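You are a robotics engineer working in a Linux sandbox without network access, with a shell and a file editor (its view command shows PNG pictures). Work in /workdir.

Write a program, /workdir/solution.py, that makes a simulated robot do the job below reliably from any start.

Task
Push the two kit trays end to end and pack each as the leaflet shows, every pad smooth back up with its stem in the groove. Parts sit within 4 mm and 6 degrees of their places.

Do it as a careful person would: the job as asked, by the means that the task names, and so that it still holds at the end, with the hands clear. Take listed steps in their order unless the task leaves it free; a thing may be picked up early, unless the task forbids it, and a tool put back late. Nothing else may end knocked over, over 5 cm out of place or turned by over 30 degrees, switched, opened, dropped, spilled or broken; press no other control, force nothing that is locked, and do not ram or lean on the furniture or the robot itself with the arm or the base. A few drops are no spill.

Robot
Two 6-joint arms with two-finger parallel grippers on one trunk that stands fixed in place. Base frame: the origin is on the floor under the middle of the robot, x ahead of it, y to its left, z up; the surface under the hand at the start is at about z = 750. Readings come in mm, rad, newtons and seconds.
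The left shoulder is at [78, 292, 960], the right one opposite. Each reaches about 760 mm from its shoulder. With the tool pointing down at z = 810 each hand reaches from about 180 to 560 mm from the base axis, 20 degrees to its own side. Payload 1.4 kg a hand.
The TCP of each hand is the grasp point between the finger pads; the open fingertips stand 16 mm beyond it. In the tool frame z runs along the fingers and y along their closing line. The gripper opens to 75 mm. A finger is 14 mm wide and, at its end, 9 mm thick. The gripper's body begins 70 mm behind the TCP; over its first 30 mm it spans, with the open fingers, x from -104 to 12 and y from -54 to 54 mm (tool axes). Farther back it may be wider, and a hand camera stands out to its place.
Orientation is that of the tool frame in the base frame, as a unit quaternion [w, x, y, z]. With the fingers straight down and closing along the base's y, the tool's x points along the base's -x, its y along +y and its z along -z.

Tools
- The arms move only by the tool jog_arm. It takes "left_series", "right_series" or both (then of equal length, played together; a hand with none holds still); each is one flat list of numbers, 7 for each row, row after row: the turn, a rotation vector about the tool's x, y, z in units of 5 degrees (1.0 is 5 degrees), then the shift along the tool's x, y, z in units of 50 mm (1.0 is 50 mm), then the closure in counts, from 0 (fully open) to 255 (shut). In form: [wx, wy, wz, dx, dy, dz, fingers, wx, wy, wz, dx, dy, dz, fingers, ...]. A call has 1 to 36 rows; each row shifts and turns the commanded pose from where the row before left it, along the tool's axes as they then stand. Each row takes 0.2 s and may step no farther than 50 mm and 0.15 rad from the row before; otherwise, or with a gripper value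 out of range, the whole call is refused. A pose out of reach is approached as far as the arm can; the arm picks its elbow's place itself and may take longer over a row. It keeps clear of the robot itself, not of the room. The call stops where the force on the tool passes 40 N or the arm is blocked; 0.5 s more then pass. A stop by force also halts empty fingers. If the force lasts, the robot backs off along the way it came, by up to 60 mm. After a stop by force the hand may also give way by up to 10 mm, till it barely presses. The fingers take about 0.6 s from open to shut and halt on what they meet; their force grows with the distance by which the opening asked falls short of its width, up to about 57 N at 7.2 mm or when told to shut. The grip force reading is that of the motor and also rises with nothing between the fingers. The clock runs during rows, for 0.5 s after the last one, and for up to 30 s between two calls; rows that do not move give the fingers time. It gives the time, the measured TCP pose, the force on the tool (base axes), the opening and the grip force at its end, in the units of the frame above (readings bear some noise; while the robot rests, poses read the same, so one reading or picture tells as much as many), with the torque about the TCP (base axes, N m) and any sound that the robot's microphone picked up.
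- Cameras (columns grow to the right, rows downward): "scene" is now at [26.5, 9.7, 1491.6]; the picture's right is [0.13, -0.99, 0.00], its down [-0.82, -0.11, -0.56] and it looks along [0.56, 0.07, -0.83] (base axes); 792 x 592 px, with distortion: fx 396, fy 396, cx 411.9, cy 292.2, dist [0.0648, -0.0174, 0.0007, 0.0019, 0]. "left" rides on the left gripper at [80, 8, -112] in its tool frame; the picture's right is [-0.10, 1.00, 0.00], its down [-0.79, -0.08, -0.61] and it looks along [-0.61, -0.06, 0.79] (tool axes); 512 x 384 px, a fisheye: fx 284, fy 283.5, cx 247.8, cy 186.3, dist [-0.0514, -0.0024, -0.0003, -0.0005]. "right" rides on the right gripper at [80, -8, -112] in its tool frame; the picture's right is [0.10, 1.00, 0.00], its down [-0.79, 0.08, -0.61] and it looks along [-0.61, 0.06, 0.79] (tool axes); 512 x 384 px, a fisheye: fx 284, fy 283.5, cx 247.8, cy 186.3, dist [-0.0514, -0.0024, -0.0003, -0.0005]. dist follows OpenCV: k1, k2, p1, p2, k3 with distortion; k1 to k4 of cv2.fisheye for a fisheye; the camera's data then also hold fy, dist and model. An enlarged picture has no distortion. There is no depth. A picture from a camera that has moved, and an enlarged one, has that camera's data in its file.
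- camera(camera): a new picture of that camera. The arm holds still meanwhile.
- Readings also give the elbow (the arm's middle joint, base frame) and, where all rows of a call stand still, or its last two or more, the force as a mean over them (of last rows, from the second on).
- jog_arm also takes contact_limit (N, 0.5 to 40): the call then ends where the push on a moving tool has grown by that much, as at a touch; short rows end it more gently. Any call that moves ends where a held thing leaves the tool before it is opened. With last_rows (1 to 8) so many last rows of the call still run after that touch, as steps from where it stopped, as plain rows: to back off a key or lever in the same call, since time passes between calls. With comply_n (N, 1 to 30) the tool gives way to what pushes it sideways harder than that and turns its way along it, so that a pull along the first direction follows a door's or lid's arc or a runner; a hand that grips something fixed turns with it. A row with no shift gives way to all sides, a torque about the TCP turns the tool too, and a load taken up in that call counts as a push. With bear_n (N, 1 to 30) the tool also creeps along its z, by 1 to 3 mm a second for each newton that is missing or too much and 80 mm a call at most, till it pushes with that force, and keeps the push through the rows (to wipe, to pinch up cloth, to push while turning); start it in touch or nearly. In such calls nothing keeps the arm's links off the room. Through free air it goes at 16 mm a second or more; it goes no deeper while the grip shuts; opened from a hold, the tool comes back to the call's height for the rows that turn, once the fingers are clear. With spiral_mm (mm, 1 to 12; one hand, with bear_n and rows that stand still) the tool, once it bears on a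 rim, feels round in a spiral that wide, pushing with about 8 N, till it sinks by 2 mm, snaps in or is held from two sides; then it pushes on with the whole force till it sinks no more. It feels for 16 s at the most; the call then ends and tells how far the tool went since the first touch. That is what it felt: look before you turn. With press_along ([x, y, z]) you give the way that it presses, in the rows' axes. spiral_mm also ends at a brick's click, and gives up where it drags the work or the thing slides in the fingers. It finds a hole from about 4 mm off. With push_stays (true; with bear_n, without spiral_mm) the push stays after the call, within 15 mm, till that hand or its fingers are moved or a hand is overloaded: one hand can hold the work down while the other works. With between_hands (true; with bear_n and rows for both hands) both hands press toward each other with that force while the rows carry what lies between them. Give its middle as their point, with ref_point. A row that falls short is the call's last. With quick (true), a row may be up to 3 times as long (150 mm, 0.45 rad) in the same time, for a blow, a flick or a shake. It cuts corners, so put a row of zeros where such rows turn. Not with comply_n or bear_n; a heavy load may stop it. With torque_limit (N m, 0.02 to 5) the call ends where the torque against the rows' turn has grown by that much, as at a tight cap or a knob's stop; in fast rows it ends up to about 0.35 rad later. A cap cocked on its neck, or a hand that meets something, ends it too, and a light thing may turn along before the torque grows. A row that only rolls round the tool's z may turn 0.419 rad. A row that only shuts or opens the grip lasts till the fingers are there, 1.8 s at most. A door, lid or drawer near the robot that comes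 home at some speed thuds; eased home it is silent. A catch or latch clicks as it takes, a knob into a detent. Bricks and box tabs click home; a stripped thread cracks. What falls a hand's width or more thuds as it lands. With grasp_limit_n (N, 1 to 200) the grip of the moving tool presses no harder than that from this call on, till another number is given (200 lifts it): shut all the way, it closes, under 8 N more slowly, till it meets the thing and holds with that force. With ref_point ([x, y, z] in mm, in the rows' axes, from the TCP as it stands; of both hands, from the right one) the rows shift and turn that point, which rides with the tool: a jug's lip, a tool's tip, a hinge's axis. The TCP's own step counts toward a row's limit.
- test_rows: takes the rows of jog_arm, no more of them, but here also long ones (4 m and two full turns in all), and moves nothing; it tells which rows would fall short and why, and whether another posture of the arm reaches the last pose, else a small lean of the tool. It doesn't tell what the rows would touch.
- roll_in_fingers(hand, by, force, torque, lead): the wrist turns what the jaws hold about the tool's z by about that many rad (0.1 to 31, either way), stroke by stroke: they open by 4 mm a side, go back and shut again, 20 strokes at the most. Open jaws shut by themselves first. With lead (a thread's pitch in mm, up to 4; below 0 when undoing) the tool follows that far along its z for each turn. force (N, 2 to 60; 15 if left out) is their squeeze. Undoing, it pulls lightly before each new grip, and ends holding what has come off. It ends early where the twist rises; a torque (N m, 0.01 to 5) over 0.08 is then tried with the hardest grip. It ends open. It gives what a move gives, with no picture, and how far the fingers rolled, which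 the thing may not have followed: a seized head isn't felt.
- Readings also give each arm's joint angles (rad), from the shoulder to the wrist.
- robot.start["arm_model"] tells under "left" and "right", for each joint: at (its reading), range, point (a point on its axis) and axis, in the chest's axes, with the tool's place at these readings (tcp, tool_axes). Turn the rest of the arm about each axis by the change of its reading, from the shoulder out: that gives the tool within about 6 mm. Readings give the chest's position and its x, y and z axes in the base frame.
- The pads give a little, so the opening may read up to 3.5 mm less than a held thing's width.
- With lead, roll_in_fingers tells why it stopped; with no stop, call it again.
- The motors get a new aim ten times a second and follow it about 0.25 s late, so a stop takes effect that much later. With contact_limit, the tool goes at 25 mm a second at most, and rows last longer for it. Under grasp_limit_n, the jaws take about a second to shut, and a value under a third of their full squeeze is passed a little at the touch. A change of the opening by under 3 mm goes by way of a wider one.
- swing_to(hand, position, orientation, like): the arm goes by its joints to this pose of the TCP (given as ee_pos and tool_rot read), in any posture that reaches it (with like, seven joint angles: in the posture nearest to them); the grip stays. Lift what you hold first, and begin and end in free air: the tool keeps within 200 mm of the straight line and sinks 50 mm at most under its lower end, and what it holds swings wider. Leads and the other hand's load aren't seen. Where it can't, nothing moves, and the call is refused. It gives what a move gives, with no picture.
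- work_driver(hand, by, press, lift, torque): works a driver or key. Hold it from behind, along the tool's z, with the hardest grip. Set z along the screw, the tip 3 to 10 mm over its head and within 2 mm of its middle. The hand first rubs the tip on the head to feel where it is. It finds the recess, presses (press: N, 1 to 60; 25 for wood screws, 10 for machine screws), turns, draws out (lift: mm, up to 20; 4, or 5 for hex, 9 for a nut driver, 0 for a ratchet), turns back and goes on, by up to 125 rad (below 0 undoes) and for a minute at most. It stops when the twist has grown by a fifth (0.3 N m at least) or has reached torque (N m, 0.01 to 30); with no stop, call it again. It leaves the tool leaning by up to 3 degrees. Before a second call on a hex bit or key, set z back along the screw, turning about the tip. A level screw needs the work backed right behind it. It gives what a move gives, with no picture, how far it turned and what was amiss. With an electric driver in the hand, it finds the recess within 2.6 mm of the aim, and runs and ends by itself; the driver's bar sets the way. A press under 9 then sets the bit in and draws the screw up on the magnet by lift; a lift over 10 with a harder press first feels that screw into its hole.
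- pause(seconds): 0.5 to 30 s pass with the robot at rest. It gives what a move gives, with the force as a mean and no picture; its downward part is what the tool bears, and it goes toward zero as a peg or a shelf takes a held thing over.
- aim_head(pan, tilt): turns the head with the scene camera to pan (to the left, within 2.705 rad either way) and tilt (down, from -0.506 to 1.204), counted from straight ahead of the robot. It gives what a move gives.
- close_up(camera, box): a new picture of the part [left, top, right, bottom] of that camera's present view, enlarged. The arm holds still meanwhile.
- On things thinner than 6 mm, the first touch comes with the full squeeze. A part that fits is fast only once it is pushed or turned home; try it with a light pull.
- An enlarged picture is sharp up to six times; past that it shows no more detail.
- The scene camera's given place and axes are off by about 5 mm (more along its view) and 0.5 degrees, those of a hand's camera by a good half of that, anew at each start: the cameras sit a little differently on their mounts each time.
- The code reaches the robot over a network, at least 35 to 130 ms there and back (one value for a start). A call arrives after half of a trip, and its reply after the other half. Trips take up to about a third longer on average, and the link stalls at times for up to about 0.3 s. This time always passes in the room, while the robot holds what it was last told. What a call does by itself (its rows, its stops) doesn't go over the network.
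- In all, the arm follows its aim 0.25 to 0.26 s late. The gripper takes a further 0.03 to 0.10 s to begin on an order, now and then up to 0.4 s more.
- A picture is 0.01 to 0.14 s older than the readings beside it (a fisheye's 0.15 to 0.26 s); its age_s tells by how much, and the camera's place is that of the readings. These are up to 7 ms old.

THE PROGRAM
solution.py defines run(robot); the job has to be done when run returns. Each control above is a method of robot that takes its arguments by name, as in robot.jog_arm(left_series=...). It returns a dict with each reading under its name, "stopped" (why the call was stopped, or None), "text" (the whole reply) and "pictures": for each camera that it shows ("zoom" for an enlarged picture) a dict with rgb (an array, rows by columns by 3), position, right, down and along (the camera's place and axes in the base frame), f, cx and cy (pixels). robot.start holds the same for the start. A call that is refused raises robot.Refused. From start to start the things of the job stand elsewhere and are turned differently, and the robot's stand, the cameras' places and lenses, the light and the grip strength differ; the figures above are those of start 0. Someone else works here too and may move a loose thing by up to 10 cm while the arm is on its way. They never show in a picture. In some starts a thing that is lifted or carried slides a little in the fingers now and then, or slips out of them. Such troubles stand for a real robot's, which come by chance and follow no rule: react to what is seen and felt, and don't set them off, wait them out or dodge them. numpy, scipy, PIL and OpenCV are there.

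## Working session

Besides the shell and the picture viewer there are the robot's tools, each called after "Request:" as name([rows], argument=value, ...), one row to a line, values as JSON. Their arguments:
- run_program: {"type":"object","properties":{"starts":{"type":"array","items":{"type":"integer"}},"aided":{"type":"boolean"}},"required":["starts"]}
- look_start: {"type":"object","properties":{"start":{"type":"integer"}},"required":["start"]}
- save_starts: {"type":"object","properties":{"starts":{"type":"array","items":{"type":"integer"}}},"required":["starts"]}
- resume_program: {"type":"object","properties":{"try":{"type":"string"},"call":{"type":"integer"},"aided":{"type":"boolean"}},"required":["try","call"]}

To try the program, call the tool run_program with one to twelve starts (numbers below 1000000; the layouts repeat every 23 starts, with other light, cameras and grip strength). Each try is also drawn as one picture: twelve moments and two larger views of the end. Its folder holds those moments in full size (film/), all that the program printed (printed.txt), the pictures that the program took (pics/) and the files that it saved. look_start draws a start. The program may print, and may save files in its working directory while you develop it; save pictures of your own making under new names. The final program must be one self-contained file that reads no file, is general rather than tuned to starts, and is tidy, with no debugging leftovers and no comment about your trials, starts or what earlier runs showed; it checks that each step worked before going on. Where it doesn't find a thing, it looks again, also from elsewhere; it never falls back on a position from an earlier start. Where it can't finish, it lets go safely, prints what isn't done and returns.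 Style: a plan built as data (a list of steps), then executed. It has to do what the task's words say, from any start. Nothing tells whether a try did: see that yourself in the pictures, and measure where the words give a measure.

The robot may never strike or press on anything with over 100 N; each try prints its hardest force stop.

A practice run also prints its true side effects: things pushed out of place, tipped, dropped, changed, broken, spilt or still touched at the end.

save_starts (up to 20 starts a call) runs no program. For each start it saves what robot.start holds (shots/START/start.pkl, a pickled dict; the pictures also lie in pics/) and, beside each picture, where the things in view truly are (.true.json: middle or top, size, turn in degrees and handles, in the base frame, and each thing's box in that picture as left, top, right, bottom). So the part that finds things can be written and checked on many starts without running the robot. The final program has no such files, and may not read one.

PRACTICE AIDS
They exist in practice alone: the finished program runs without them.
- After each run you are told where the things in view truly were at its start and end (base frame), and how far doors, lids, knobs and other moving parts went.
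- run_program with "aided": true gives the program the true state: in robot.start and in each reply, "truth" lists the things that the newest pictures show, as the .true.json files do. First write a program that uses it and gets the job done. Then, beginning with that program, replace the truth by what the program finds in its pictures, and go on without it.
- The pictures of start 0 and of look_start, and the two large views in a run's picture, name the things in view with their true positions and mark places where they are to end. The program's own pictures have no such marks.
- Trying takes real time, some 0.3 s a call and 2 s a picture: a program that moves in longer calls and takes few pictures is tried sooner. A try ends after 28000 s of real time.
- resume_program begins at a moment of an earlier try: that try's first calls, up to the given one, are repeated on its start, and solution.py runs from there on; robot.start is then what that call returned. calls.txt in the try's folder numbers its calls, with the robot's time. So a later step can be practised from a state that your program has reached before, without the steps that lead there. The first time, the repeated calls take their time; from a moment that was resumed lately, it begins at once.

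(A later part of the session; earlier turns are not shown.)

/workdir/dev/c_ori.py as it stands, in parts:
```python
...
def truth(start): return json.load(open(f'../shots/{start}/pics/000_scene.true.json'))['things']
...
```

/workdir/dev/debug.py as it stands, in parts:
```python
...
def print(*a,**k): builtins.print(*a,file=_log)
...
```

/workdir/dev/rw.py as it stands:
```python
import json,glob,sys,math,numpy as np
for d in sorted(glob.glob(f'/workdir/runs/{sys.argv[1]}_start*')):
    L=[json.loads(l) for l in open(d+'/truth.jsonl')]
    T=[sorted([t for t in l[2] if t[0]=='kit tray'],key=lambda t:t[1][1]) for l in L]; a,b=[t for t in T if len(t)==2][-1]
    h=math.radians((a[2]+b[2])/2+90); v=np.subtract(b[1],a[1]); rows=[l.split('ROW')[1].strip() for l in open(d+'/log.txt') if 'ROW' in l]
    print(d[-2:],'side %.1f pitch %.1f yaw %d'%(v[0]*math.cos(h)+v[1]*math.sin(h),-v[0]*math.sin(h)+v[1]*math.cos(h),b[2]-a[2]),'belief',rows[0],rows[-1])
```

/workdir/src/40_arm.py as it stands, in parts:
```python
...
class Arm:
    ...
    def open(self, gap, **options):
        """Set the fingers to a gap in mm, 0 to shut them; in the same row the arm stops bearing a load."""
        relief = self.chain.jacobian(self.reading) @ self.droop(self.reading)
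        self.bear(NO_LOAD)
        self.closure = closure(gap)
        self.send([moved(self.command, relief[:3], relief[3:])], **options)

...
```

```bash
cd /workdir; cat src/80_pouches.py src/90_plan.py; cat src/55_bench.py src/50_sight.py
```

```text
# ---------------------------------------------------------------- setting the pouches straight
# A pouch balances on the post's shaft and only friction holds its slant, so a knock tips it towards the wall.

CORNER = np.array([33, 0, 30])


def fit_pouch(views):
    """The pitch and pose in its tray at which a pouch's crest fits some views best, and how well; each
    view comes with the tray's pose in it."""
    sides = np.array([[(x, ys[side], CREST_HEIGHT) for x, *ys in CREST] for side in (0, 1)])
    shares = np.linspace(0.1, 0.9, 4)[:, None, None, None]
    rim = sides[:, :-1] * (1 - shares) + sides[:, 1:] * shares
    beyond = rim + 0.05 * np.cross((0, 0, 1), np.diff(sides, axis=1)) * np.array([1, -1])[:, None, None]
    spread, random = np.array([14, 0.8, 2.5, 0.6, 2.5 * DEG, 2.5 * DEG]), np.random.default_rng(0)
    tried = np.c_[random.uniform(2, 65, 5000), random.standard_normal((5000, 5)) * spread[1:]]
    for blur in (4, 3, 2, 1.5, 1.2, 1.2):
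        frames = np.array([pouch_seat(pitch) @ pose(shift, (lean, 0, yaw)) for pitch, *shift, lean, yaw in tried])
        score = -0.004 * ((tried / spread)[:, 1:] ** 2).sum(1)
        for view, tray in views:
            seen = tray @ frames
            here, there = (view.pixels(points.reshape(-1, 3) @ seen[:, :3, :3].swapaxes(1, 2) + seen[:, None, :3, 3])
                           for points in (rim, beyond))
            normals = (there - here) / np.linalg.norm(there - here, axis=2, keepdims=True)
            match = -(sample(view.slope(POUCH.tone, blur), here) * normals).sum(2)
            score += (match * np.abs(match)).mean(1) / len(views)
        best = tried[np.argsort(-score)[:30]]
        jitter = random.standard_normal((30, 30, 6)) * spread * 0.05 * blur
        jitter[:, 0] = 0
        tried = (best[:, None] + jitter).reshape(-1, 6)
    pitch, _, y, _, lean, yaw = best[0]
    return pitch, pouch_seat(pitch) @ pose((0, y, 0), (lean, 0, yaw)), score.max()


def gauge_pouch(bench, arm, part, tray):
    """The pitch of a packed pouch, as a hand's camera sees it from the side and from above."""
    arm.closure, views = closure(16), []
    for aside, height in ((80, 180), (0, 152)):
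        cross_over(bench, arm, bench.place(tray) @ pose((-4.2, aside - 76.7, height)) @ about("y", -9.5) @ DOWN)
        bench.expect(arm, tray)
        view = bench.sight.picture(arm, carry(bench.place(tray) @ pouch_seat(19), block((-40, 40), (-8, 8), (10, 36))))
        views.append((view, bench.world.relative(view, tray)))
    pitch, frame, score = fit_pouch(views)
    if score < 0.2:
        raise Trouble(f"{part.name} is not seen in its place")
    bench.world.put(part, bench.place(tray) @ frame, sigmas(0.7, 1.5))
    return pitch, math.degrees(to_six(frame)[5])


def press_pouch(bench, arm, part, tray, pitch, give):
    """Press a packed pouch's raised corner down to a pitch; give is the room (mm) it gets to tip back."""
    def fingertip(point, shift):
        return bench.place(tray) @ pose(point + shift) @ attitude @ pose((0, 0, -16))

    frame = inverse(bench.place(tray)) @ bench.place(part)
    start, end = carry(frame, CORNER), carry(pouch_seat(pitch), CORNER)
    end += (give, (frame[1, 3] - end[1]) / 2, 0)
    arm.closure, attitude = 255, pointing(arm, carry(bench.place(tray), end), 0)
    arm.move(fingertip(start, (0, 0, 10)))
    arm.work_to(fingertip(start, (0, 0, 4)), 0.7)
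    arm.move(fingertip(start, (0, 0, 0.5)), fingertip(end, 0), pace=2, free=False)
    for _ in range(2):
        if abs((arm.hand - fingertip(end, 0))[2, 3]) > 0.5:
            arm.move(fingertip(end, 0), pace=2, free=False)
    arm.move(fingertip(end, (0, 0, 4)), fingertip(end, (0, 0, 12)), pace=3, free=False)


def straighten_pouch(bench, index, within):
    """Bring a packed pouch to the leaflet's slant, within some degrees."""
    arm, tray = bench.use(bench.arms[index]), bench.trays[index]
    part, aim, give, pressed = bench.content(tray, "pouch"), POUCH_PITCH + 2, 6, False
    for attempt in range(9):
        pitch, yaw = gauge_pouch(bench, arm, part, tray)
        if pressed:
            aim -= np.clip(0.6 * (pitch - POUCH_PITCH), -2, 2)
        if pressed and pitch < POUCH_PITCH - 2.5:
            tamp_post(bench, arm, tray)
            pressed = False
        elif math.hypot(pitch - POUCH_PITCH, yaw / 2) < within + attempt / 6:
            return
        elif pitch > POUCH_PITCH - 2:
            press_pouch(bench, arm, part, tray, min(aim, pitch - 1), max(pitch - aim, 2) / 10)
            pressed = True
        else:
            press_pouch(bench, arm, part, tray, pitch - 3, give)
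            give, pressed = give + 1, True
    raise Trouble(f"{part.name} does not keep its slant")

# ---------------------------------------------------------------- the plan

# The steps after a vital one depend on it.
Step = collections.namedtuple("Step", "what action arguments vital", defaults=((), True))
BOTH = ((1, "left"), (0, "right"))


def packing_steps(*kinds):
    return [Step(f"pack a {kind} into the {side} tray", pack, (kind, index)) for kind in kinds for index, side in BOTH]


def pouch_steps(verb, within):
    return [Step(f"{verb} the {side} pouch", straighten_pouch, (index, within), vital=False) for index, side in BOTH]


PLAN = [Step("find everything", survey),
        Step("turn the trays the same way round", turn_trays),
        Step("push the trays end to end", join_trays),
        *packing_steps("post", "link", "pad", "pouch"),
        *pouch_steps("steady", 6),
        *packing_steps("cable"),
        *pouch_steps("steady", 6),
        Step("check that the trays still stand end to end", check_row, vital=False),
        *pouch_steps("straighten", 2.8)]


def find_in_seat(bench, part):
    """A part that slipped out right over its seat may have dropped into it."""
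    packing = PACKING[part.kind.name]
    for tray in bench.trays:
        seat = bench.place(tray) @ packing.seat
        if not bench.content(tray, part.kind.name) and np.linalg.norm(seat[:2, 3] - part.fell_at[:2]) < 20:
            bench.world.put(part, seat, packing.play)
            if bench.sight.look(None, tray, part)[1] or part.kind.name == "pouch":
                bench.packed[part] = tray


def recover(bench):
    """After trouble: get the hands clear, and see afresh where things are."""
    slipped = []
    for arm in bench.arms:
        part = bench.held(arm)
        if part and arm.gap < PACKING[part.kind.name].width - 4:
            part.fell_at = bench.place(part)[:3, 3]
            bench.world.drop(part)
            arm.bear(NO_LOAD)
            slipped.append(part)
        if not bench.held(arm) and not arm.parked and arm.closure > 254 and arm.gap > 2:
            arm.open(arm.gap + 6)
        arm.park()
    for part in slipped:
        find_in_seat(bench, part)
    for things in bench.things.values():
        loose = [thing for thing in things if thing not in bench.packed and not thing.holder]
        if loose:
            bench.locate(*loose)
    follow_trays(bench)


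def perform(bench, step):
    """Try a step a few times; True if it worked."""
    for attempt in range(5 if step.vital else 2):
        try:
            if attempt:
                recover(bench)
            step.action(bench, *step.arguments)
            return True
        except Trouble as trouble:
            print(f"{step.what}: {trouble}")
    return False


def put_back(bench, arm):
    """Return a part that is still in the hand to where it was taken."""
    part = bench.held(arm)
    if part:
        bench.use(arm)
        goal = part.origin @ inverse(bench.place(part)) @ arm.hand
        cross_over(bench, arm, arm.within_reach(raised(goal, 25)), part)
        arm.press(arm.within_reach(raised(goal, 1)))
        let_go(bench, part, part.origin, sigmas(3, 5))


def withdraw(bench):
    """Leave both hands empty and clear of the work."""
    for action, arm in itertools.product((put_back, lambda _, each: each.park()), bench.arms):
        try:
            action(bench, arm)
        except Trouble as trouble:
            print("while clearing the hands:", trouble)


def run(robot):
    bench = Bench(robot)
    for number, step in enumerate(PLAN):
        if not perform(bench, step):
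            print("not done:", "; ".join(left.what for left in (PLAN[number:] if step.vital else [step])))
            if step.vital:
                break
    withdraw(bench)

# ---------------------------------------------------------------- the bench

class Bench:
    """The robot and the things before it. Trays count from the right."""

    def __init__(self, robot):
        self.world = World()
        self.right, self.left = self.arms = [Arm(robot, self.world, side) for side in ("right", "left")]
        self.sight = Sight(robot, self.world, self.arms)
        self.things = {name: [Thing(f"{name} {number}", kind.shape, kind) for number in (1, 2)]
                       for name, kind in KINDS.items()}
        self.trays, self.packed, self.row = self.things["tray"], {}, None

    def place(self, thing):
        return self.world.place(thing)

    def held(self, arm):
        """The part that an arm holds, if any."""
        return next((thing for thing in self.world.things if thing.holder is arm and thing.kind), None)

    def content(self, tray, kind):
        """The part of a kind that is packed in a tray, if any."""
        return next((part for part in self.things[kind] if self.packed.get(part) is tray), None)

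    def use(self, arm):
        """Clear the way for one arm, or for the head's view alone."""
        for other in self.arms:
            if other is not arm:
                other.park()
        return arm

    def nearer_arm(self, point):
        return self.left if point[1] > 0 else self.right

    def clearance(self, points, ignored):
        """The least distance from points to the things that lie about."""
        least = 50.0
        for thing in self.world.things:
            if thing is not ignored and not thing.holder:
                local = carry(inverse(self.place(thing)), points)
                local = local[np.linalg.norm(local - thing.shape.middle, axis=1) < 180]
                for planes in thing.shape.blockers if len(local) else ():
                    least = min(least, (local @ planes[:, :3].T + planes[:, 3]).max(1).min())
        return least

    def expect(self, arm, thing):
        """A thing has to be where it is believed to be, as the head or this hand sees it."""
        if not (self.sight.look(arm, thing)[0] or self.sight.look(arm, thing)[0]):
            raise Trouble(f"{thing.name} is not where it was")

    def track(self, arm, thing):
        """Follow a thing that the hand is moving, with whichever camera sees it."""
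        if not self.sight.look(None, thing)[0]:
            self.expect(arm, thing)

    def locate(self, *things):
        """Make sure where things of one kind are: look where they were, else search."""
        for attempt in range(2):
            known = [thing for thing in things if thing.frame is not None]
            seen = dict(zip(known, self.sight.look(None, *known))) if known else {}
            lost = [thing for thing in things if not seen.get(thing)]
            if not lost:
                return
            if all(arm.parked for arm in self.arms):
                break
            self.use(None)
        kinds = [lost[0].kind] + [fallen(thing.kind, thing.fell_at) for thing in lost if thing.fell_at is not None]
        for seek, kind in [(self.sight.find, kind) for kind in kinds] + [(self.search_by_hand, kind) for kind in kinds[::-1]]:
            lost = lost and seek(lost, kind)
        if lost:
            raise Trouble(f"{lost[0].name} was not found")

    def search_by_hand(self, lost, kind):
        """Go over a kind's region with a hand's camera; returns the things that are still missing."""
        (near, far), ys = kind.region
        free = [arm for arm in self.arms if not self.held(arm)]
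        rows = np.linspace(*ys, 2 * math.ceil((ys[1] - ys[0]) / 360) + 1)[1::2]
        for x, y in itertools.product(np.arange(near + 70, far + 50, 120), rows):
            arm = self.use(min(free, key=lambda each: each is not self.nearer_arm((x, y))))
            arm.closure = 0
            arm.move(arm.within_reach(pose((min(x - 40, 470), y, TABLE + 215)) @ DOWN))
            lost = self.sight.find(lost, kind._replace(region=((x - 75, x + 75), (y - 180, y + 180))), arm)
            if not lost:
                break
        self.use(None)
        return lost


def survey(bench):
    """Find everything, then learn how each arm truly stands from its own camera."""
    bench.use(None)
    bench.sight.turn_head(0.0)
    for things in bench.things.values():
        bench.locate(*things)
    bench.trays.sort(key=lambda tray: bench.place(tray)[1, 3])
    for arm, tray, outward in zip(bench.arms, bench.trays, (-1, 1)):
        bench.use(arm)
        x, y = bench.place(tray)[:2, 3]
        for roll, tilt in ((0, 10), (50, 10), (0, 40)):
            over = flat(x, y, TABLE + 103, roll * outward) @ about("y", -tilt) @ DOWN @ pose((0, 0, -150))
            arm.move(arm.within_reach(over))
            bench.sight.look(arm, arm.fingers, *sorted(bench.trays, key=lambda other: other is not tray))

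# ---------------------------------------------------------------- finding things

Kind = collections.namedtuple("Kind", "name shape heights spread region headings")
ANY_WAY = np.arange(-90, 90, 5)
KINDS = {kind.name: kind for kind in (
    Kind("tray", TRAY, [TABLE], sigmas((20, 20, 0.3), (0.1, 0.1, 4)), ((260, 560), (-400, 320)), ANY_WAY),
    Kind("post", POST, [800.5], sigmas((20, 20, 1), (0.5, 3, 3)), ((480, 660), (-320, 280)), np.arange(-9, 10, 3)),
    Kind("pad", PAD, [784], sigmas((20, 20, 0.5), (0.4, 0.4, 4)), ((280, 640), (180, 560)), np.arange(-45, 46, 5)),
    Kind("link", LINK, [756], sigmas((20, 20, 0.4), (0.5, 1, 4)), ((240, 660), (-620, -260)), ANY_WAY),
    Kind("cable", CABLE, [756], sigmas((20, 20, 0.5), (2, 1, 4)), ((240, 660), (-620, -260)), np.arange(0, 360, 5)),
    Kind("pouch", POUCH, [756], sigmas((20, 20, 0.5), (3, 1, 4)), ((440, 680), (-620, -260)), np.arange(-108, -71, 3)))}


def fallen(kind, point):
    """How a part may lie that slipped out of the fingers over a point: on the table, a board or the trays."""
    heights = [800.5, 795] if kind.name == "post" else [TABLE + 3, TABLE + 30, TABLE + 102]
    headings = np.arange(-30, 31, 4) if kind.name == "post" else np.union1d(kind.headings, ANY_WAY)
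    return Kind(kind.name, kind.shape, heights, sigmas((20, 20, 5), 4), point[:2, None] + (-150, 150), headings)


class Sight:
    """Takes pictures and keeps the world's beliefs up to date."""

    def __init__(self, robot, world, arms):
        self.robot, self.world = robot, world
        self.lenses = {arm: View(robot.start["pictures"][arm.side], arm) for arm in arms}
        self.lenses[None] = View(robot.start["pictures"]["scene"])

    def turn_head(self, pan):
        self.robot.aim_head(pan=pan, tilt=1.0)
        self.lenses[None] = View(self.robot.camera(camera="scene")["pictures"]["scene"])

    def picture(self, arm, points):
        """A picture of these points from an arm's camera, or from the head's; None if they are out of view."""
        lens, camera = self.lenses[arm], arm.side if arm else "scene"
        seen = carry(inverse(self.world.eye(lens)), points)
        pixels = lens.pixels(seen[seen[:, 2] > 10])
        if not len(pixels):
            return None
        pad = max(12.0, (lens.size[0] / 6 - np.ptp(pixels, axis=0).max()) / 2)
        low, high = np.maximum(pixels.min(0) - pad, 0), np.minimum(pixels.max(0) + pad, lens.size - 1)
        if (high - low).min() < 20:
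            return None
        if (high - low).max() > (0.4 if arm else 0.8) * lens.size[0]:
            view = View(self.robot.camera(camera=camera)["pictures"][camera], arm)
        else:
            box = [int(edge) for edge in (*low, *high)]
            view = View(self.robot.close_up(camera=camera, box=box)["pictures"]["zoom"], arm)
        if arm:
            arm.reading = view.given @ inverse(arm.mount)
        return view

    def look(self, arm, *things):
        """Look at things; tells for each whether it is where it was believed to be, or None if hidden."""
        view = self.picture(arm, np.vstack([carry(self.world.place(thing), thing.shape.points) for thing in things]))
        return [view and self.world.observe(view, thing) for thing in things]

    def candidates(self, kind, arm, count):
        """Poses, best first, at which something of a kind is seen."""
        world, shape, margin = self.world, kind.shape, np.abs(kind.shape.points[:, :2]).max() / 2
        view = self.picture(arm, block(*np.add(kind.region, (-margin, margin)),
                                       (TABLE, max(kind.heights) + shape.points[:, 2].max())))
        if view is None:
            return []
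        eye, others, found = world.eye(view), world.around(view, None), []
        for height in kind.heights:
            for frame, score in search(view, eye, shape, pose((0, 0, height)), kind.region, kind.headings, 2 * count + 5):
                fit = register(view, shape, inverse(eye) @ frame, np.diag(sigmas(3, (1, 1, 3)) ** 2), others)
                if fit.share > shape.share - 0.1 and fit.length > 2 * shape.length - 30:
                    found.append((score + fit.share, frame))
        return [frame for _, frame in sorted(found, key=lambda each: -each[0])]

    def admit(self, thing, frame, kind, arm):
        """Check a candidate in a close picture, either way round, and take it on if it holds."""
        world, shape, spread = self.world, kind.shape, kind.spread
        for other in world.things:
            if other.shape is thing.shape and other is not thing and np.linalg.norm((world.place(other) - frame)[:3, 3]) < 20:
                return False
        view = self.picture(arm, carry(frame, shape.points * 1.15))
        if view is None:
            return False
        eye, others, fits = world.eye(view), world.around(view, thing), []
        for turn in (0, 180):
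            start = inverse(eye) @ frame @ about("z", turn)
            fit = register(view, shape, start, np.diag(np.clip(spread, sigmas(2, 1), sigmas(4, 3)) ** 2), others)
            fits.append((fit.share + facing(view, shape, fit.pose), turn, fit))
        _, turn, fit = max(fits, key=lambda each: each[0])
        if fit.share < shape.share or fit.length < shape.length:
            return False
        world.put(thing, frame @ about("z", turn), spread)
        world.learn(view, thing, fit)
        return True

    def find(self, things, kind, arm=None):
        """Search for things that lie as a kind tells; returns those that were not found."""
        missing = list(things)
        for thing in things:
            self.world.drop(thing)
        for frame in self.candidates(kind, arm, len(things)):
            if missing and self.admit(missing[0], frame, kind, arm):
                missing.pop(0)
        return missing


def facing(view, shape, relative):
    """How much better a shape's telltale points show its tone than they would were it turned round."""
    if shape.telltale is None:
        return 0
    here, opposite = (sample(view.tone(shape.tone), view.pixels(carry(relative @ about("z", turn), shape.telltale))[None]).mean()
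                      for turn in (0, 180))
    return 3 * (here - opposite) / (abs(here) + abs(opposite) + 10)
```

```bash
cd /workdir; cat src/30_vision.py
```

```text
# ---------------------------------------------------------------- pictures

class View:
    """A picture with its lens; arm is the arm that carried the camera, if any."""

    def __init__(self, picture, arm=None):
        self.rgb = picture["rgb"]
        self.size = np.array(self.rgb.shape[1::-1])
        self.model, self.dist = picture.get("model"), picture.get("dist")
        self.focal = np.array([picture["f"], picture.get("fy", picture["f"])])
        self.centre = np.array([picture["cx"], picture["cy"]])
        self.given = frame_of([picture[key] for key in ("right", "down", "along")], picture["position"])
        self.arm, self.tones, self.slopes = arm, {}, {}

    def pixels(self, points):
        """Where points in the camera's frame appear."""
        radius = np.hypot(points[..., :1], points[..., 1:2]) + 1e-9
        if self.model == "fisheye":
            angle = np.arctan2(radius, points[..., 2:])
            bent = np.minimum(angle, 1.5) ** 2
            plane = points[..., :2] / radius * angle * np.polyval([*self.dist[::-1], 1], bent)
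        else:
            plane = points[..., :2] / np.maximum(points[..., 2:], 1)
        if self.model == "radial":
            k1, k2, p1, p2, k3 = self.dist
            x, y = plane[..., :1], plane[..., 1:]
            r2 = np.minimum(x * x + y * y, 3)
            plane = plane * (1 + k1 * r2 + k2 * r2 ** 2 + k3 * r2 ** 3) + np.concatenate(
                [2 * p1 * x * y + p2 * (r2 + 2 * x * x), p1 * (r2 + 2 * y * y) + 2 * p2 * x * y], -1)
        return plane * self.focal + self.centre

    def shows(self, pixels, border=4):
        inside = ((pixels > border) & (pixels < self.size - 1 - border)).all(-1)
        if self.model == "fisheye":
            inside &= np.linalg.norm(pixels - self.centre, axis=-1) < 0.93 * self.focal[0]
        return inside

    def tone(self, name):
        """A grey picture in which things of that colour stand out bright."""
        if name not in self.tones:
            red, green, blue = cv2.split(cv2.GaussianBlur(self.rgb.astype(np.float32), (0, 0), 0.6))
            colour = np.maximum(np.maximum(green - red, red - blue), 0)
            self.tones[name] = {"dark": lambda: -(green + 1.5 * colour),
                                "steel": lambda: -(green + 1.5 * colour - 5 * np.clip(blue - green, -8, 8) + 40),
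                                "pulp": lambda: red + np.maximum(red - blue, 0),
                                "grey": lambda: green - np.minimum(1.5 * colour, green)}[name]()
        return self.tones[name]

    def slope(self, name, blur):
        """The tone's gradient, scaled so that any clear edge has about length 1."""
        if (name, blur) not in self.slopes:
            tone = cv2.GaussianBlur(self.tone(name), (0, 0), blur)
            slope = np.dstack([cv2.Sobel(tone, -1, 1, 0), cv2.Sobel(tone, -1, 0, 1)]) * blur / 8
            floor = 0.04 * (np.abs(tone) + 30)
            self.slopes[name, blur] = slope / (np.linalg.norm(slope, axis=2) + floor)[..., None]
        return self.slopes[name, blur]


def sample(image, pixels):
    pixels = pixels.astype(np.float32)
    return cv2.remap(image, pixels[..., 0], pixels[..., 1], cv2.INTER_LINEAR, borderMode=cv2.BORDER_REPLICATE)


def crossing(planes, eye, rays, margin):
    """How far along each ray it enters a convex solid; infinite where it misses."""
    towards = rays @ planes[:, :3].T
    towards[np.abs(towards) < 1e-9] = 1e-9
    depth = (margin - planes[:, :3] @ eye - planes[:, 3]) / towards
    enter = np.where(towards < 0, depth, 0).max(1)
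    return np.where(enter < np.where(towards > 0, depth, np.inf).min(1), enter, np.inf)


def outline(shape, relative, step):
    """Points and tangents, in a shape's frame, of its outline as seen from a camera, and which lie on marks."""
    eye = inverse(relative)[:3, 3]
    points, tangents, marked = [], [], []
    for index, solid in enumerate(shape.solids[:shape.drawn]):
        seen = carry(relative, solid)
        axis = seen.mean(0) / np.linalg.norm(seen.mean(0))
        across = np.cross((0, 1, 0), axis)
        plane = seen @ np.array([across, np.cross(axis, across)]).T / np.maximum(seen @ axis, 1)[:, None]
        corners = solid[cv2.convexHull((plane * 1000).astype(np.float32), returnPoints=False)[:, 0]]
        sides = np.roll(corners, -1, 0) - corners
        ends = np.r_[0, np.cumsum(np.linalg.norm(sides, axis=1))]
        along = np.arange(step / 2, ends[-1], step)
        side = np.searchsorted(ends, along) - 1
        tangent = sides[side] / np.diff(ends)[side, None]
        point = corners[side] + tangent * (along - ends[side])[:, None]
        free, mark = np.ones(len(point), bool), index >= shape.plain
        for other, planes in enumerate(shape.planes):
            if other != index:
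                depth = crossing(planes, eye, point - eye, 0.4)
                free &= (1 - depth) * np.linalg.norm(eye) < 2 if mark else np.isinf(depth)
        points.append(point[free])
        tangents.append(-tangent[free] if mark else tangent[free])
        marked.append(np.full(free.sum(), mark))
    return np.vstack(points), np.vstack(tangents), np.concatenate(marked)


def edges(view, shape, relative, others, margin=2.0, border=4):
    """The unhidden outline: its points, pixels, outward normals and the pixels' Jacobians."""
    points, tangents, marked = outline(shape, relative, shape.step)
    seen = carry(relative, points)
    free = view.shows(view.pixels(seen), border) & (seen[:, 2] > 10)
    for other, place in others:
        back = inverse(place)
        rays = seen @ back[:3, :3].T
        depth = np.where(~marked & (other.tone == shape.tone != "pulp"), 1e9, 1)
        for planes in other.blockers:
            free &= crossing(planes, back[:3, 3], rays, margin if other.tone != "pulp" else 0) > depth
    points, tangents, seen = points[free], tangents[free], seen[free]
    pixels = view.pixels(seen)
    slope = np.stack([view.pixels(seen + axis * 0.01) - pixels for axis in relative[:3, :3].T], 2) / 0.01
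    along = np.einsum("nij,nj->ni", slope, tangents)
    normals = along[:, ::-1] * (1, -1) / (np.linalg.norm(along, axis=1, keepdims=True) + 1e-9)
    return points, pixels, normals, np.concatenate([slope, np.cross(points[:, None], slope)], 2)


def nearest_edge(tone, pixels, normals, reach):
    """Offset along each normal of the best fall in tone within reach, and its contrast."""
    offsets = np.arange(-reach - 1, reach + 1.01, 0.5)
    values = sample(tone, pixels[:, None] + offsets[None, :, None] * normals[:, None])
    fall, offsets = values[:, :-4] - values[:, 4:], offsets[2:-2]
    level = np.abs(values[:, :-4]) + np.abs(values[:, 4:]) + 40
    peak = (fall[:, 1:-1] >= fall[:, :-2]) & (fall[:, 1:-1] > fall[:, 2:])
    merit = np.where(peak, np.minimum(fall / level, 0.2)[:, 1:-1], 0) * np.exp(-(offsets[1:-1] / reach) ** 2)
    rows, best = np.arange(len(pixels)), merit.argmax(1) + 1
    before, top, after = (fall[rows, best + i] for i in (-1, 0, 1))
    fine = np.clip(0.5 * (before - after) / np.minimum(before - 2 * top + after, -1e-6), -1, 1)
    return offsets[best] + 0.5 * fine, np.where(merit.max(1) > 0, top / level[rows, best], 0)


def scatter(view, shape, relative, spread, others):
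    """The most likely offset of a shape's pose, by trying many within its spread."""
    _, pixels, normals, jacobian = edges(view, shape, relative, others)
    if len(pixels) < 12:
        return np.zeros(6)
    keep = np.linspace(0, len(pixels) - 1, min(len(pixels), 110)).astype(int)
    pixels, normals, jacobian = pixels[keep], normals[keep], jacobian[keep].reshape(-1, 6)
    root = np.linalg.cholesky(spread)
    moves = (jacobian @ root).astype(np.float32)
    width = math.sqrt((moves ** 2).sum() / len(keep))
    blur = max(1.0, min(4.0, round(width / 4)))
    random = np.random.default_rng(0)
    tried = random.standard_normal((int(np.clip(40 * (width / blur) ** 2, 600, 12000)), 6)) * 1.3
    _, gains, directions = np.linalg.svd(moves / math.sqrt(len(keep)), full_matrices=False)
    for blur in (blur, max(1.0, blur / 2), max(1.0, blur / 2), 1.0):
        where = pixels + (tried.astype(np.float32) @ moves.T).reshape(len(tried), -1, 2)
        match = -(sample(view.slope(shape.tone, blur), where) * normals).sum(2)
        score = (match * np.abs(match)).mean(1) - 0.004 * (tried ** 2).sum(1)
        best = tried[np.argsort(-score)[:25]]
        jitter = random.standard_normal((25, 40, 6)) * np.minimum(0.5 * blur / (gains + 1e-9), 0.5)
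        jitter[:, 0] = 0
        tried = (best[:, None] + jitter @ directions).reshape(-1, 6)
    return root @ best[0]


Fit = collections.namedtuple("Fit", "pose information pull share length")


def register(view, shape, relative, spread, others):
    """Fit a shape's outline to a picture.

    Returns the pose seen from the camera, the information that the edges hold on it, their
    pull away from it, the share of the outline that was found and the outline's length in mm.
    """
    spread = spread + np.diag(sigmas(0.4, 0.15) ** 2)
    offset = scatter(view, shape, relative, spread, others)
    prior, tone = np.linalg.inv(spread), view.tone(shape.tone)
    scale = view.focal[0] / np.linalg.norm(carry(relative, shape.middle))
    noise = math.hypot(0.3, shape.rough * scale)
    for reach in np.maximum((5, 4, 3, 3, 2.5), 3 * noise).round(0):
        points, pixels, normals, jacobian = edges(view, shape, relative @ from_six(offset), others)
        if len(points) < 12:
            return Fit(relative, None, None, 0, 0)
        gap, contrast = nearest_edge(tone, pixels, normals, reach)
        rows, step = np.einsum("ni,nij->nj", normals, jacobian), np.zeros(6)
        for _ in range(4):
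            miss = gap - rows @ step
            weight = np.clip(contrast / 0.06, 0, 1) ** 2 / (1 + (miss / max(noise, reach / 5)) ** 2) ** 2
            weight *= shape.step / 12 / noise ** 2
            information, pull = rows.T @ (rows * weight[:, None]), rows.T @ (weight * gap)
            step = np.linalg.solve(information + prior, pull - prior @ offset)
        offset = to_six(from_six(offset) @ from_six(step))
    found = (np.abs(gap - rows @ step) < max(2.2 * noise, 1.1)) & (contrast > 0.03)
    return Fit(relative @ from_six(offset), information, pull - information @ step, found.mean(),
               len(found) * shape.step)


def search(view, eye, shape, resting, region, headings, count):
    """The best few poses, with scores, of a shape that lies anywhere in a region (xs, ys).

    The picture is redrawn as if the camera looked straight down, so that a shift of the
    thing is a shift of its outline.
    """
    level, cell = carry(resting, shape.middle)[2], 0.7 * shape.step
    rim = np.linalg.norm(shape.points - shape.middle, axis=1).max() * 1.3 + 8
    xs, ys = (np.arange(high + rim, low - rim, -cell) for low, high in region)
    ground = np.stack(np.broadcast_arrays(xs[:, None], ys, level), -1)
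    pixels = view.pixels(carry(inverse(eye), ground))
    flat_view = View({"rgb": sample(view.rgb, pixels), "f": (eye[2, 3] - level) / cell,
                      "cx": (ys[0] - eye[1, 3]) / cell, "cy": (xs[0] - eye[0, 3]) / cell, "position": eye[:3, 3],
                      "right": (0, -1, 0), "down": (-1, 0, 0), "along": (0, 0, -1)})
    slope = flat_view.slope(shape.tone, 1.0) * view.shows(pixels)[..., None].astype(np.float32)
    border, middle = int(rim / cell), np.array([len(ys) // 2, len(xs) // 2])
    rows, columns = len(xs) - 2 * border, len(ys) - 2 * border
    scores = np.zeros((len(headings), rows, columns), np.float32)
    for score, turn in zip(scores, headings):
        frame = flat(xs[middle[1]], ys[middle[0]], 0, turn) @ resting
        _, where, normals, _ = edges(flat_view, shape, inverse(flat_view.given) @ frame, [], border=-1e4)
        keep = np.linspace(0, len(where) - 1, 70).astype(int)
        for (u, v), normal in zip(np.clip(where[keep] - middle + border, 0, 2 * border).round().astype(int),
                                  normals[keep].astype(np.float32)):
            patch = slope[v:v + rows, u:u + columns]
            match = np.maximum(patch[..., 0] * -normal[0] - patch[..., 1] * normal[1], 0)
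            score += match * match / 70
    found, best, apart = [], scores.max(0), 0.35 * np.ptp(shape.points, axis=0)[:2] + 5
    places = ground[border:border + rows, border:border + columns]
    for _ in range(count):
        row, column = np.unravel_index(best.argmax(), best.shape)
        turn = headings[scores[:, row, column].argmax()]
        frame = flat(*places[row, column, :2], 0, turn)
        found.append((frame @ resting, best[row, column]))
        best[(np.abs(carry(inverse(frame), places)[..., :2]) < apart).all(-1)] = 0
    return found


# ---------------------------------------------------------------- what the robot believes

class Thing:
    """Something with a shape; its pose counts from the base, or from the hand that holds it."""

    def __init__(self, name, shape, kind=None):
        self.name, self.shape, self.kind = name, shape, kind
        self.frame, self.holder, self.origin, self.fell_at, self.failed_picks = None, None, None, None, []


class World:
    """One Kalman filter over the errors of the cameras and arms and the poses of all things."""

    JOINT_ERROR = np.array([0.6, 1.0, 1.5, 3.0, 3.0, 3.0]) * DEG
    JOINT_SAG = np.array([0.01, 0.1, 0.1, 0.6, 0.6, 0.3]) * DEG
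    PLAY = sigmas(0.9, 0.25)

    def __init__(self):
        self.mean, self.cov, self.blocks = np.zeros(0), np.zeros((0, 0)), {}
        self.things, self.arms = [], []
        self.forget("scene", sigmas((3.5, 3.5, 6), 0.5))

    def add_arm(self, arm):
        self.arms.append(arm)
        for part, spread in (("joints", self.JOINT_ERROR), ("sag", self.JOINT_SAG), ("stand", sigmas(1.5, 0.1)),
                             ("play", self.PLAY), ("mount", sigmas(2.0, 0.25))):
            self.forget((arm, part), spread)
        self.put(arm.fingers, self.hand(arm), sigmas(0.1, 0.05), arm)

    def forget(self, key, spread):
        """Start six numbers of the state afresh."""
        if key not in self.blocks:
            self.blocks[key] = np.arange(6) + len(self.mean)
            self.mean, self.cov = np.pad(self.mean, (0, 6)), np.pad(self.cov, (0, 6))
        block = self.blocks[key]
        self.mean[block], self.cov[block], self.cov[:, block] = 0, 0, 0
        self.cov[block, block] = spread ** 2

    def loosen(self, key, spread, pivot=None):
        """Allow for an unknown move, along and about the axes of a pivot."""
        root = np.diag(spread)
        if pivot is not None:
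            turn = pivot[:3, :3]
            root = np.block([[turn, np.cross(pivot[:3, 3], turn.T).T], [np.zeros((3, 3)), turn]]) @ root
        self.cov[np.ix_(self.blocks[key], self.blocks[key])] += root @ root.T

    def fade(self, arm, travel):
        """An arm's play changes as it moves."""
        block, kept = self.blocks[arm, "play"], math.exp(-travel / 200)
        self.mean[block] *= kept
        self.cov[block] *= kept
        self.cov[:, block] *= kept
        self.loosen((arm, "play"), self.PLAY * math.sqrt(1 - kept ** 2))

    def put(self, thing, frame, spread, holder=None):
        """Take a thing to be at a pose in the base frame; a held thing's spread counts at the TCP."""
        if thing not in self.things:
            self.things.append(thing)
        thing.frame, thing.holder = inverse(self.hand(holder)) @ frame if holder else frame, holder
        self.forget(thing, 0 * spread)
        self.loosen(thing, spread, inverse(thing.frame) if holder else None)

    def shift(self, thing, frame, spread):
        """Take a loose thing to have moved to about this pose."""
        thing.frame = frame @ inverse(from_six(self.value(thing)))
        self.loosen(thing, spread)

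    def drop(self, thing):
        if thing in self.things:
            self.things.remove(thing)
        thing.frame, thing.holder = None, None

    def value(self, key):
        return self.mean[self.blocks[key]]

    def warp(self, arm, angles):
        """What turns a hand's reading into its true pose, at these joint readings."""
        bent = angles + self.value((arm, "joints")) + self.value((arm, "sag")) * arm.chain.weight(angles, arm.load)
        stand, play = self.value((arm, "stand")), self.value((arm, "play"))
        tool = arm.chain.forward(bent)
        tool = moved(tool, stand[:3] + np.cross(stand[3:], tool[:3, 3] - arm.chain.points[0]), stand[3:])
        return moved(tool, play[:3], play[3:]) @ inverse(arm.chain.forward(angles))

    def hand(self, arm):
        return self.warp(arm, arm.angles) @ arm.reading

    def eye(self, view):
        if view.arm:
            return self.hand(view.arm) @ view.arm.mount @ from_six(self.value((view.arm, "mount")))
        return view.given @ from_six(self.value("scene"))

    def place(self, thing):
        own = thing.frame @ from_six(self.value(thing))
        return self.hand(thing.holder) @ own if thing.holder else own

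    def relative(self, view, thing):
        if view.arm and thing.holder is view.arm:
            mount = view.arm.mount @ from_six(self.value((view.arm, "mount")))
            return inverse(mount) @ thing.frame @ from_six(self.value(thing))
        return inverse(self.eye(view)) @ self.place(thing)

    def sensitivity(self, view, thing, about_pose):
        """A thing's pose in a view, counted from about_pose, and its Jacobian by the state."""
        keys = [thing, (view.arm, "mount") if view.arm else "scene"]
        for arm in {view.arm} ^ {thing.holder}:
            keys += [(arm, part) for part in ("joints", "sag", "stand", "play")] if arm else []
        back = inverse(about_pose)
        here = to_six(back @ self.relative(view, thing))
        jacobian = np.zeros((6, len(self.mean)))
        for index in np.concatenate([self.blocks[key] for key in keys]):
            self.mean[index] += 1e-3
            jacobian[:, index] = (to_six(back @ self.relative(view, thing)) - here) / 1e-3
            self.mean[index] -= 1e-3
        return here, jacobian

    def match(self, view, thing, slack=0.0):
        """Fit a thing in a picture, near where it is believed to be."""
        expected = self.relative(view, thing)
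        jacobian = self.sensitivity(view, thing, expected)[1]
        spread = jacobian @ self.cov @ jacobian.T + np.diag(sigmas(slack, slack / 2) ** 2)
        return register(view, thing.shape, expected, spread, self.around(view, thing))

    def around(self, view, thing):
        """All that may hide a thing in a view, as shapes with their poses."""
        others = [(other.shape, self.relative(view, other)) for other in self.things if other is not thing]
        back = inverse(self.eye(view))
        return others + [(shape, back @ frame) for arm in self.arms if arm is not view.arm for shape, frame in arm.limbs()]

    def observe(self, view, thing):
        """Find a thing in a picture and learn from it: True, False if it isn't there, None if it is hidden."""
        fit = self.match(view, thing)
        if fit.length < thing.shape.length * (0.6 if fit.share > 0.9 else 1):
            return None
        if fit.share < thing.shape.share + 0.15:
            fit = max(fit, self.match(view, thing, 2.0), key=lambda each: each.share)
        if fit.share < thing.shape.share:
            return False
        self.learn(view, thing, fit)
        return True

    def learn(self, view, thing, fit):
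        soften = np.linalg.inv(np.eye(6) + fit.information @ np.diag(sigmas(0.15, 0.08) ** 2))
        information, pull, before = soften @ fit.information, soften @ fit.pull, self.mean.copy()
        for _ in range(3):
            here, jacobian = self.sensitivity(view, thing, fit.pose)
            shared = self.cov @ jacobian.T
            gain = shared @ np.linalg.inv(np.eye(6) + information @ jacobian @ shared)
            self.mean = before + gain @ (pull - information @ (here + jacobian @ (before - self.mean)))
        self.cov -= gain @ information @ shared.T
        self.cov = (self.cov + self.cov.T) / 2
```

```bash
cd /workdir; cat dev/rh.py; python dev/rh.py 079_start62; python dev/rw.py 079; sed -n 1,60p src/20_shapes.py
```

```text
import json,sys,math,numpy as np
d='/workdir/runs/'+sys.argv[1]; S=[(int(l.split(' call ')[1].split()[0]),l.split()[1],l.split('ROW')[1].strip()) for l in open(d+'/log.txt') if 'ROW' in l]
L=[json.loads(l) for l in open(d+'/truth.jsonl')]; o=[]
for n,s,r in S:
    T=[sorted([t for t in l[2] if t[0]=='kit tray'],key=lambda t:t[1][1]) for l in L if l[0]<=n]; a,b=[t for t in T if len(t)==2][-1]
    o.append('#%s %.0f/%.0f'%(s,math.dist(a[1],b[1]),236.2-float(r.strip('[]').split()[1])))
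print(sys.argv[1],' '.join(o))
079_start62 #3 237/237 #4 237/237 #5 236/237 #6 236/237 #7 236/237 #8 236/237 #9 236/237 #10 236/237 #11 236/237 #12 236/237 #13 236/237 #14 236/237 #11 241/237 #12 241/237 #17 241/237 #18 241/237 #19 241/237
47 side -1.1 pitch 237.0 yaw 1 belief [ 0.4 -0.6 -0. ] [ 0.3 -0.6 -0.3]
48 side 8.3 pitch 234.9 yaw 0 belief [0.2 0.4 0.1] [-2.3  0.4  0.2]
50 side 0.9 pitch 238.0 yaw -1 belief [-0.9 -0.6 -0.3] [ 0.6 -0.4  0.6]
51 side -1.4 pitch 238.2 yaw -1 belief [ 0.1 -0.6 -0. ] [ 1.  -1.1  0.3]
52 side 1.9 pitch 235.1 yaw 0 belief [-0.5 -0.6 -0.4] [-0.8 -0.6 -0. ]
53 side 1.9 pitch 236.1 yaw 0 belief [ 0.1  0.2 -0.2] [-1.7 -0.  -0.3]
54 side 1.8 pitch 235.1 yaw 1 belief [ 0.   0.4 -0.1] [-0.7 -0.  -0. ]
55 side -2.9 pitch 237.0 yaw -1 belief [ 1.5 -0.6  0.2] [ 2.1 -1.1  0.7]
56 side 0.1 pitch 236.0 yaw -1 belief [1.2 0.5 0. ] [-1.2 -0.3  0.3]
57 side 5.9 pitch 237.1 yaw 0 belief [ 0.1  0.2 -0.4] [-2.8 -0.6 -0.2]
60 side -2.9 pitch 236.1 yaw 0 belief [-0.8 -0.3  0.2] [ 1.3 -0.3  0.5]
62 side 0.2 pitch 241.0 yaw 0 belief [ 0.4 -0.9  0.3] [-0.  -1.   0.5]

# ---------------------------------------------------------------- shapes
# Each shape is a set of convex solids. A tray's frame lies under its middle, x away from the
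# groove's side and y towards the cable's end; a part's axes are those of its tray when packed.

def block(xs, ys, zs):
    return np.array([(x, y, z) for x in xs for y in ys for z in zs], float)


def slab(half_x, half_y, radius, levels, centre=(0, 0)):
    """An upright solid with rounded corners; levels are (height, inset) pairs."""
    angles = np.arange(32) * math.pi / 16 + math.pi / 32
    ring = np.c_[np.cos(angles), np.sin(angles)]
    core = np.sign(ring) * (half_x - radius, half_y - radius) + centre
    return np.vstack([np.c_[core + ring * (radius - inset), np.full(32, z)] for z, inset in levels])


def peg(centre, radius, low, high):
    return slab(radius, radius, radius, [(low, 0), (high, 0)], centre)


def axle(levels):
    """A round solid along y; levels are (y, radius) pairs."""
    angles = np.arange(48) * math.pi / 24
    return np.vstack([np.c_[r * np.cos(angles), np.full(48, y), r * np.sin(angles)] for y, r in levels])


def prism(profile, ys):
    return np.array([(x, y, z) for x, z in profile for y in ys], float)


def sheet(plan, zs):
    return np.array([(x, y, z) for x, y in plan for z in zs], float)


def planes_of(solid):
    return np.unique(ConvexHull(solid).equations.round(3), axis=0)


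class Shape:
    """tone: its colour; step: the spacing of outline points; rough: how far (mm) the real outline
    strays; share and length: how much of the outline must be found; drawn: how many of the
    solids give an outline; marks: solids of the opposite tone; walls: what hides other things,
    where not the solids themselves; telltale: points that have its tone only if it is the right
    way round."""

    def __init__(self, solids, tone, step=2.0, rough=0.15, share=0.5, length=60, drawn=None, marks=(), walls=None,
                 telltale=None):
        self.plain, solids = len(solids), [*solids, *marks]
        self.solids, self.tone, self.step, self.rough = solids, tone, step, rough
        self.share, self.length, self.drawn, self.telltale = share, length, drawn, telltale
        self.planes = [planes_of(solid) for solid in solids]
        self.blockers = [planes_of(solid) for solid in walls] if walls else self.planes
        self.points, self.bulk = np.vstack(solids), np.vstack(walls or solids)
        self.middle = (self.points.min(0) + self.points.max(0)) / 2


TRAY = Shape(
    [slab(73.5, 117.5, 10.5, [(97, 0), (100, 0), (101.5, 0.4), (102.6, 1.5), (103, 3)])], "pulp",
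    step=4.0, rough=0.25, share=0.65, length=160,
```

```bash
cd /workdir; cat > dev/rj.py <<'EOF'
import json,sys,math,numpy as np
for r in sys.argv[1:]:
    d='/workdir/runs/'+r; L=[json.loads(l) for l in open(d+'/truth.jsonl')]; last=None; o=[]
    S=[(int(l.split(' call ')[1].split()[0]),l.split()[1]) for l in open(d+'/log.txt') if 'ROW' in l]
    for l in L:
        T=sorted([t for t in l[2] if t[0]=='kit tray'],key=lambda t:t[1][1])
        if len(T)==2 and l[0]>S[0][0]:
            v=np.array([T[0][1][:2],T[1][1][:2]]).ravel()
            if last is not None and np.abs(v-last).max()>=2:
                o.append('%d-%d(#%s) %s'%(n,l[0],next((s for c,s in S if c>=l[0]),'?'),(v-last).astype(int).tolist())); last=v
            if last is None: last=v
            n=l[0]
    print(r,'; '.join(o))
EOF
python dev/rj.py 079_start62 079_start48 079_start57 079_start55 079_start50 079_start51 077_start49 077_start44 077_start43; grep -n "ROW" runs/079_start62/log.txt | cut -c1-150 | tail -8; sed -n 60,75p src/20_shapes.py
```

```text
079_start62 545-547(#11) [-1, -4, 0, 0]
079_start48 203-207(#5) [-2, 0, 0, 0]; 212-214(#5) [-2, 1, 0, 0]; 284-286(#6) [0, 0, 2, 0]
079_start57 177-181(#5) [-3, 1, -1, 0]; 182-185(#5) [-2, 0, 0, 0]; 468-470(#10) [1, 0, 0, 5]; 613-615(#14) [-1, 0, 1, -3]
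079_start55 
079_start50 218-222(#5) [-4, 0, 0, 0]; 623-625(#10) [0, 0, 1, 3]; 855-857(#18) [-1, 2, -1, 1]
079_start51 
077_start49 236-240(#5) [-4, -2, -1, 1]; 241-245(#5) [-2, 1, 0, 0]; 337-339(#7) [5, 0, 0, 0]; 341-343(#7) [2, -1, 0, 0]; 355-357(#7) [2, 0, 0, 0]; 357-359(#7) [0, 3, 0, 0]; 369-371(#7) [-2, 0, 0, 0]; 737-748(#11) [0, -4, 1, 1]
077_start44 243-247(#5) [-4, 1, 0, 0]; 248-251(#5) [-3, 1, 0, 0]; 460-462(#10) [2, -1, 1, 0]; 462-464(#10) [2, 0, 0, 0]; 464-466(#10) [2, -1, 0, 0]; 468-470(#10) [2, 0, 0, 0]; 697-699(#11) [0, -3, -1, 0]
077_start43 154-158(#5) [-4, 1, -1, 0]; 163-165(#5) [-2, 0, 0, 0]; 269-271(#7) [2, 0, 0, 0]; 394-396(#10) [3, -1, 0, 0]; 396-398(#10) [3, 0, 0, 0]; 415-417(#10) [0, 0, 2, 0]; 417-419(#10) [0, 0, 3, 0]; 446-448(#10) [0, 0, 0, 3]
444:== 12 steady the right pouch call 458 t 607 real 1126 ROW [ 0.1 -0.7  0.5]
448:== 13 pack a cable into the left tray call 466 t 621 real 1147 ROW [ 0.1 -0.7  0.5]
513:== 14 pack a cable into the right tray call 520 t 698 real 1272 ROW [ 0.  -0.7  0.5]
553:== 11 steady the left pouch call 553 t 740 real 1342 ROW [ 0.  -0.8  0.5]
557:== 12 steady the right pouch call 561 t 754 real 1363 ROW [ 0.  -0.8  0.5]
565:== 17 check that the trays still stand end to end call 584 t 785 real 1413 ROW [ 0.  -0.8  0.5]
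568:== 18 straighten the left pouch call 586 t 791 real 1419 ROW [-0.  -1.   0.5]
572:== 19 straighten the right pouch call 593 t 799 real 1436 ROW [-0.  -1.   0.5]
    step=4.0, rough=0.25, share=0.65, length=160,
    walls=[block((-73, 73), (107, 117), (97, 103)), block((-73, 73), (-117, -106), (97, 103)),
           block((-73, -63), (-117, 117), (97, 103)), block((64, 73), (-117, 117), (97, 103)),
           block((-66, 66), (106, 109), (30, 100)), block((-66, 66), (-108, -105), (0, 100)),
           block((-66, -63), (-108, 108), (30, 100)), block((-66, -33), (-66, 28), (30, 93)),
           block((-66, -39), (-66, -35), (93, 101)), block((-66, -39), (-21, 28), (93, 101)),
           block((-66, -33), (70, 85), (30, 100)), block((12, 34), (-4, 28), (30, 96)),
           block((12, 34), (-80, -44), (30, 96)), block((12, 66), (-80, 28), (30, 69)),
           block((34, 66), (17, 30), (30, 100)), block((57, 66), (-80, -14), (30, 94)),
           block((34, 66), (28, 71), (30, 87)), block((12, 66), (69, 107), (30, 60))],
    telltale=np.vstack([block(np.r_[-58:-38:4], np.r_[-60:-38:4, -16:22:4], [100]),
                        block(np.r_[17:32:4], np.r_[-72:-48:4], [95])]))
POST = Shape([axle([(-99.5, 38.6), (-97.3, 43.8), (-94.5, 46), (-89, 43.8), (-86.9, 38.6)]),
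              axle([(-90, 19.1), (97, 19.1), (99.5, 18)]),
              np.vstack([axle([(32.9, 40), (56.8, 40)]) + (-0.3, 0, 1.1), prism([(37, 43.1)], (32.9, 56.8))]),
              peg((54.1, 44.9), 10.9, 34.9, 42.9), block((33, 54.1), (34, 55.8), (34.9, 40.9))],
```

```bash
cd /workdir; sed -n 530,556p runs/079_start62/log.txt | cut -c1-190; grep -n "^54[0-9]" runs/079_start62/moves.txt | cut -c1-200 | head -12; echo; grep -n "call 69[4-9]\|^69[4-9]" runs/077_start44/moves.txt | cut -c1-200 | head
```

```text
  v170 s tray 2: True 0.85 L368 d=[-0.0, 0.0, -0.0, 0.0, -0.0, 0.0]
    belief cable true [ 15.1  88.5 118. ] belief err [-2.6  0.2  3.4] yaw 0.0 tilt 11 z [101. 135.]
  settle r x1 [0.1, -0.6, 1.6, -0.1, -0.3, -0.1]
  settle r x2 [-1.4, -0.7, -0.3, -0.1, 0.2, 0.0]
  press r x2 [-0.6, 0.1, -1.7, 0.0, 0.1, -0.1] F [-3.2 -1.4 -0.8]
  v171 r cable 2: True 0.59/0.58 L158 d=[-0.1, -0.2, 0.0, -0.1, -0.1, -0.1]
  v171 r tray 2: True 0.88 L300 d=[-0.4, -0.7, -0.6, 0.1, 0.0, -0.1]
  v172 s cable 2: None 0.00 L0 d=[0.0, 0.0, 0.0, 0.0, 0.0, 0.0]
  v172 s tray 2: True 0.86 L368 d=[-0.0, 0.0, -0.0, 0.0, -0.0, -0.0]
    belief cable true [ 16.1  89.5 105. ] belief err [-2.1 -0.3  3.1] yaw 0.0 tilt 10 z [ 89. 122.]
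  release at [-5.2, 0.4, 29.7, -0.1, 0.1, -0.1] F [-3.2 -1.4 -0.8]
    before cable true [ 16.1  89.5 105. ] belief err [-2.1 -0.3  3.1] yaw 0.0 tilt 10 z [ 89. 122.]
  MOVED call 547 kit cable bundle [453.   4. 855.] -> [455.  -5. 827.] yaw 3.0 tilt 11 z [811.0, 844.0]
    after cable true [16.5 85.7 77. ] belief err [-2.7  3.1  1. ] yaw 2.0 tilt 11 z [61. 94.]
  open 22: gap 21.1 force 0.1 hand moved [-1.2, 1.6, -0.1, 0.5, 0.4, 0.2]
  v173 r tray 2: True 0.92 L684 d=[-0.3, -4.4, 0.3, -0.2, -0.1, -0.3]
  v174 r cable 2: True 0.74 L230 d=[2.9, -2.3, 0.5, 1.1, 0.1, 2.5]
  v175 s tray 2: True 0.56/0.85 L296 d=[-0.0, -0.0, -0.0, 0.0, -0.0, 0.0]
  v175 s tray 1: True 0.92 L684 d=[-0.0, -0.0, -0.0, -0.0, 0.0, -0.0]
  v175 s cable 2: None 0.00 L0 d=[0.0, 0.0, 0.0, 0.0, 0.0, 0.0]
 MISFIT cable 0.77 [3.0, -2.3, 0.4, 1.1, 0.1, 2.5] true 0,-2,0 e33 y2
 PACKED cable 2 off [3.0, -2.3, 0.4, 1.1, 0.1, 2.5] tray [429.6, -89.4, 750.2, -0.0, 0.2, 1.5]
    packed cable true [16.5 85.7 77. ] belief err [0.2 0.6 0.9] yaw 2.0 tilt 11 z [61. 94.]
== 11 steady the left pouch call 553 t 740 real 1342 ROW [ 0.  -0.8  0.5]
  v176 l tray 1: True 0.99 L588 d=[-0.8, -0.9, -0.3, -0.1, 0.2, -0.1]
  v178 l tray 1: True 0.96 L556 d=[-0.8, -0.7, 0.0, -0.0, 0.1, 0.1]
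 GAUGE l 0,0,-0 p13.4 y-1 l-2 s0.54 true 1,1,2 p15 y0 l0
329:540 t731.0 r rows 2 q [0.65, 0.96, 0.0, 0.82, 1.18, 1.65, 0.64] p [450.1, 10.9, 878.2] gap 17.2 F [1.2, 1.2, -2.1] 
330:541 t732.1 r rows 2 q [0.65, 0.96, 0.0, 0.82, 1.16, 1.65, 0.64] p [453.1, 12.5, 875.6] gap 17.2 F [2.8, 2.1, 2.2] 
331:542 t733.1 r rows 2 q [0.65, 0.96, 0.0, 0.83, 1.16, 1.65, 0.64] p [450.8, 11.8, 873.4] gap 17.2 F [-3.2, -1.4, -0.8] 
332:546 t734.9 r rows 2 q [0.65, 0.96, 0.0, 0.83, 1.16, 1.64, 0.64] p [449.4, 13.0, 874.0] gap 21.1 F [2.4, 2.4, 0.8] 
333:548 t736.7 r rows 5 q [0.65, 0.96, 0.0, 0.72, 1.26, 1.64, 0.64] p [449.1, 14.0, 899.0] gap 21.1 F [-4.9, -5.2, -0.3] 
334:549 t738.1 r rows 4 q [0.65, 0.84, 0.0, 0.71, 1.28, 1.64, 0.64] p [451.4, 14.9, 959.4] gap 74.6 F [0.7, -0.5, -1.1] 

424:694 t839.0 r rows 2 q [0.67, 0.86, 0.0, 1.01, 1.06, 1.68, 0.68] p [437.0, 10.4, 872.0] gap 17.6 F [-1.3, 0.4, 0.7] 
425:698 t840.6 r rows 2 q [0.67, 0.86, 0.0, 1.01, 1.07, 1.68, 0.68] p [436.6, 10.5, 871.9] gap 22.4 F [-4.9, -3.1, 0.0] 
```

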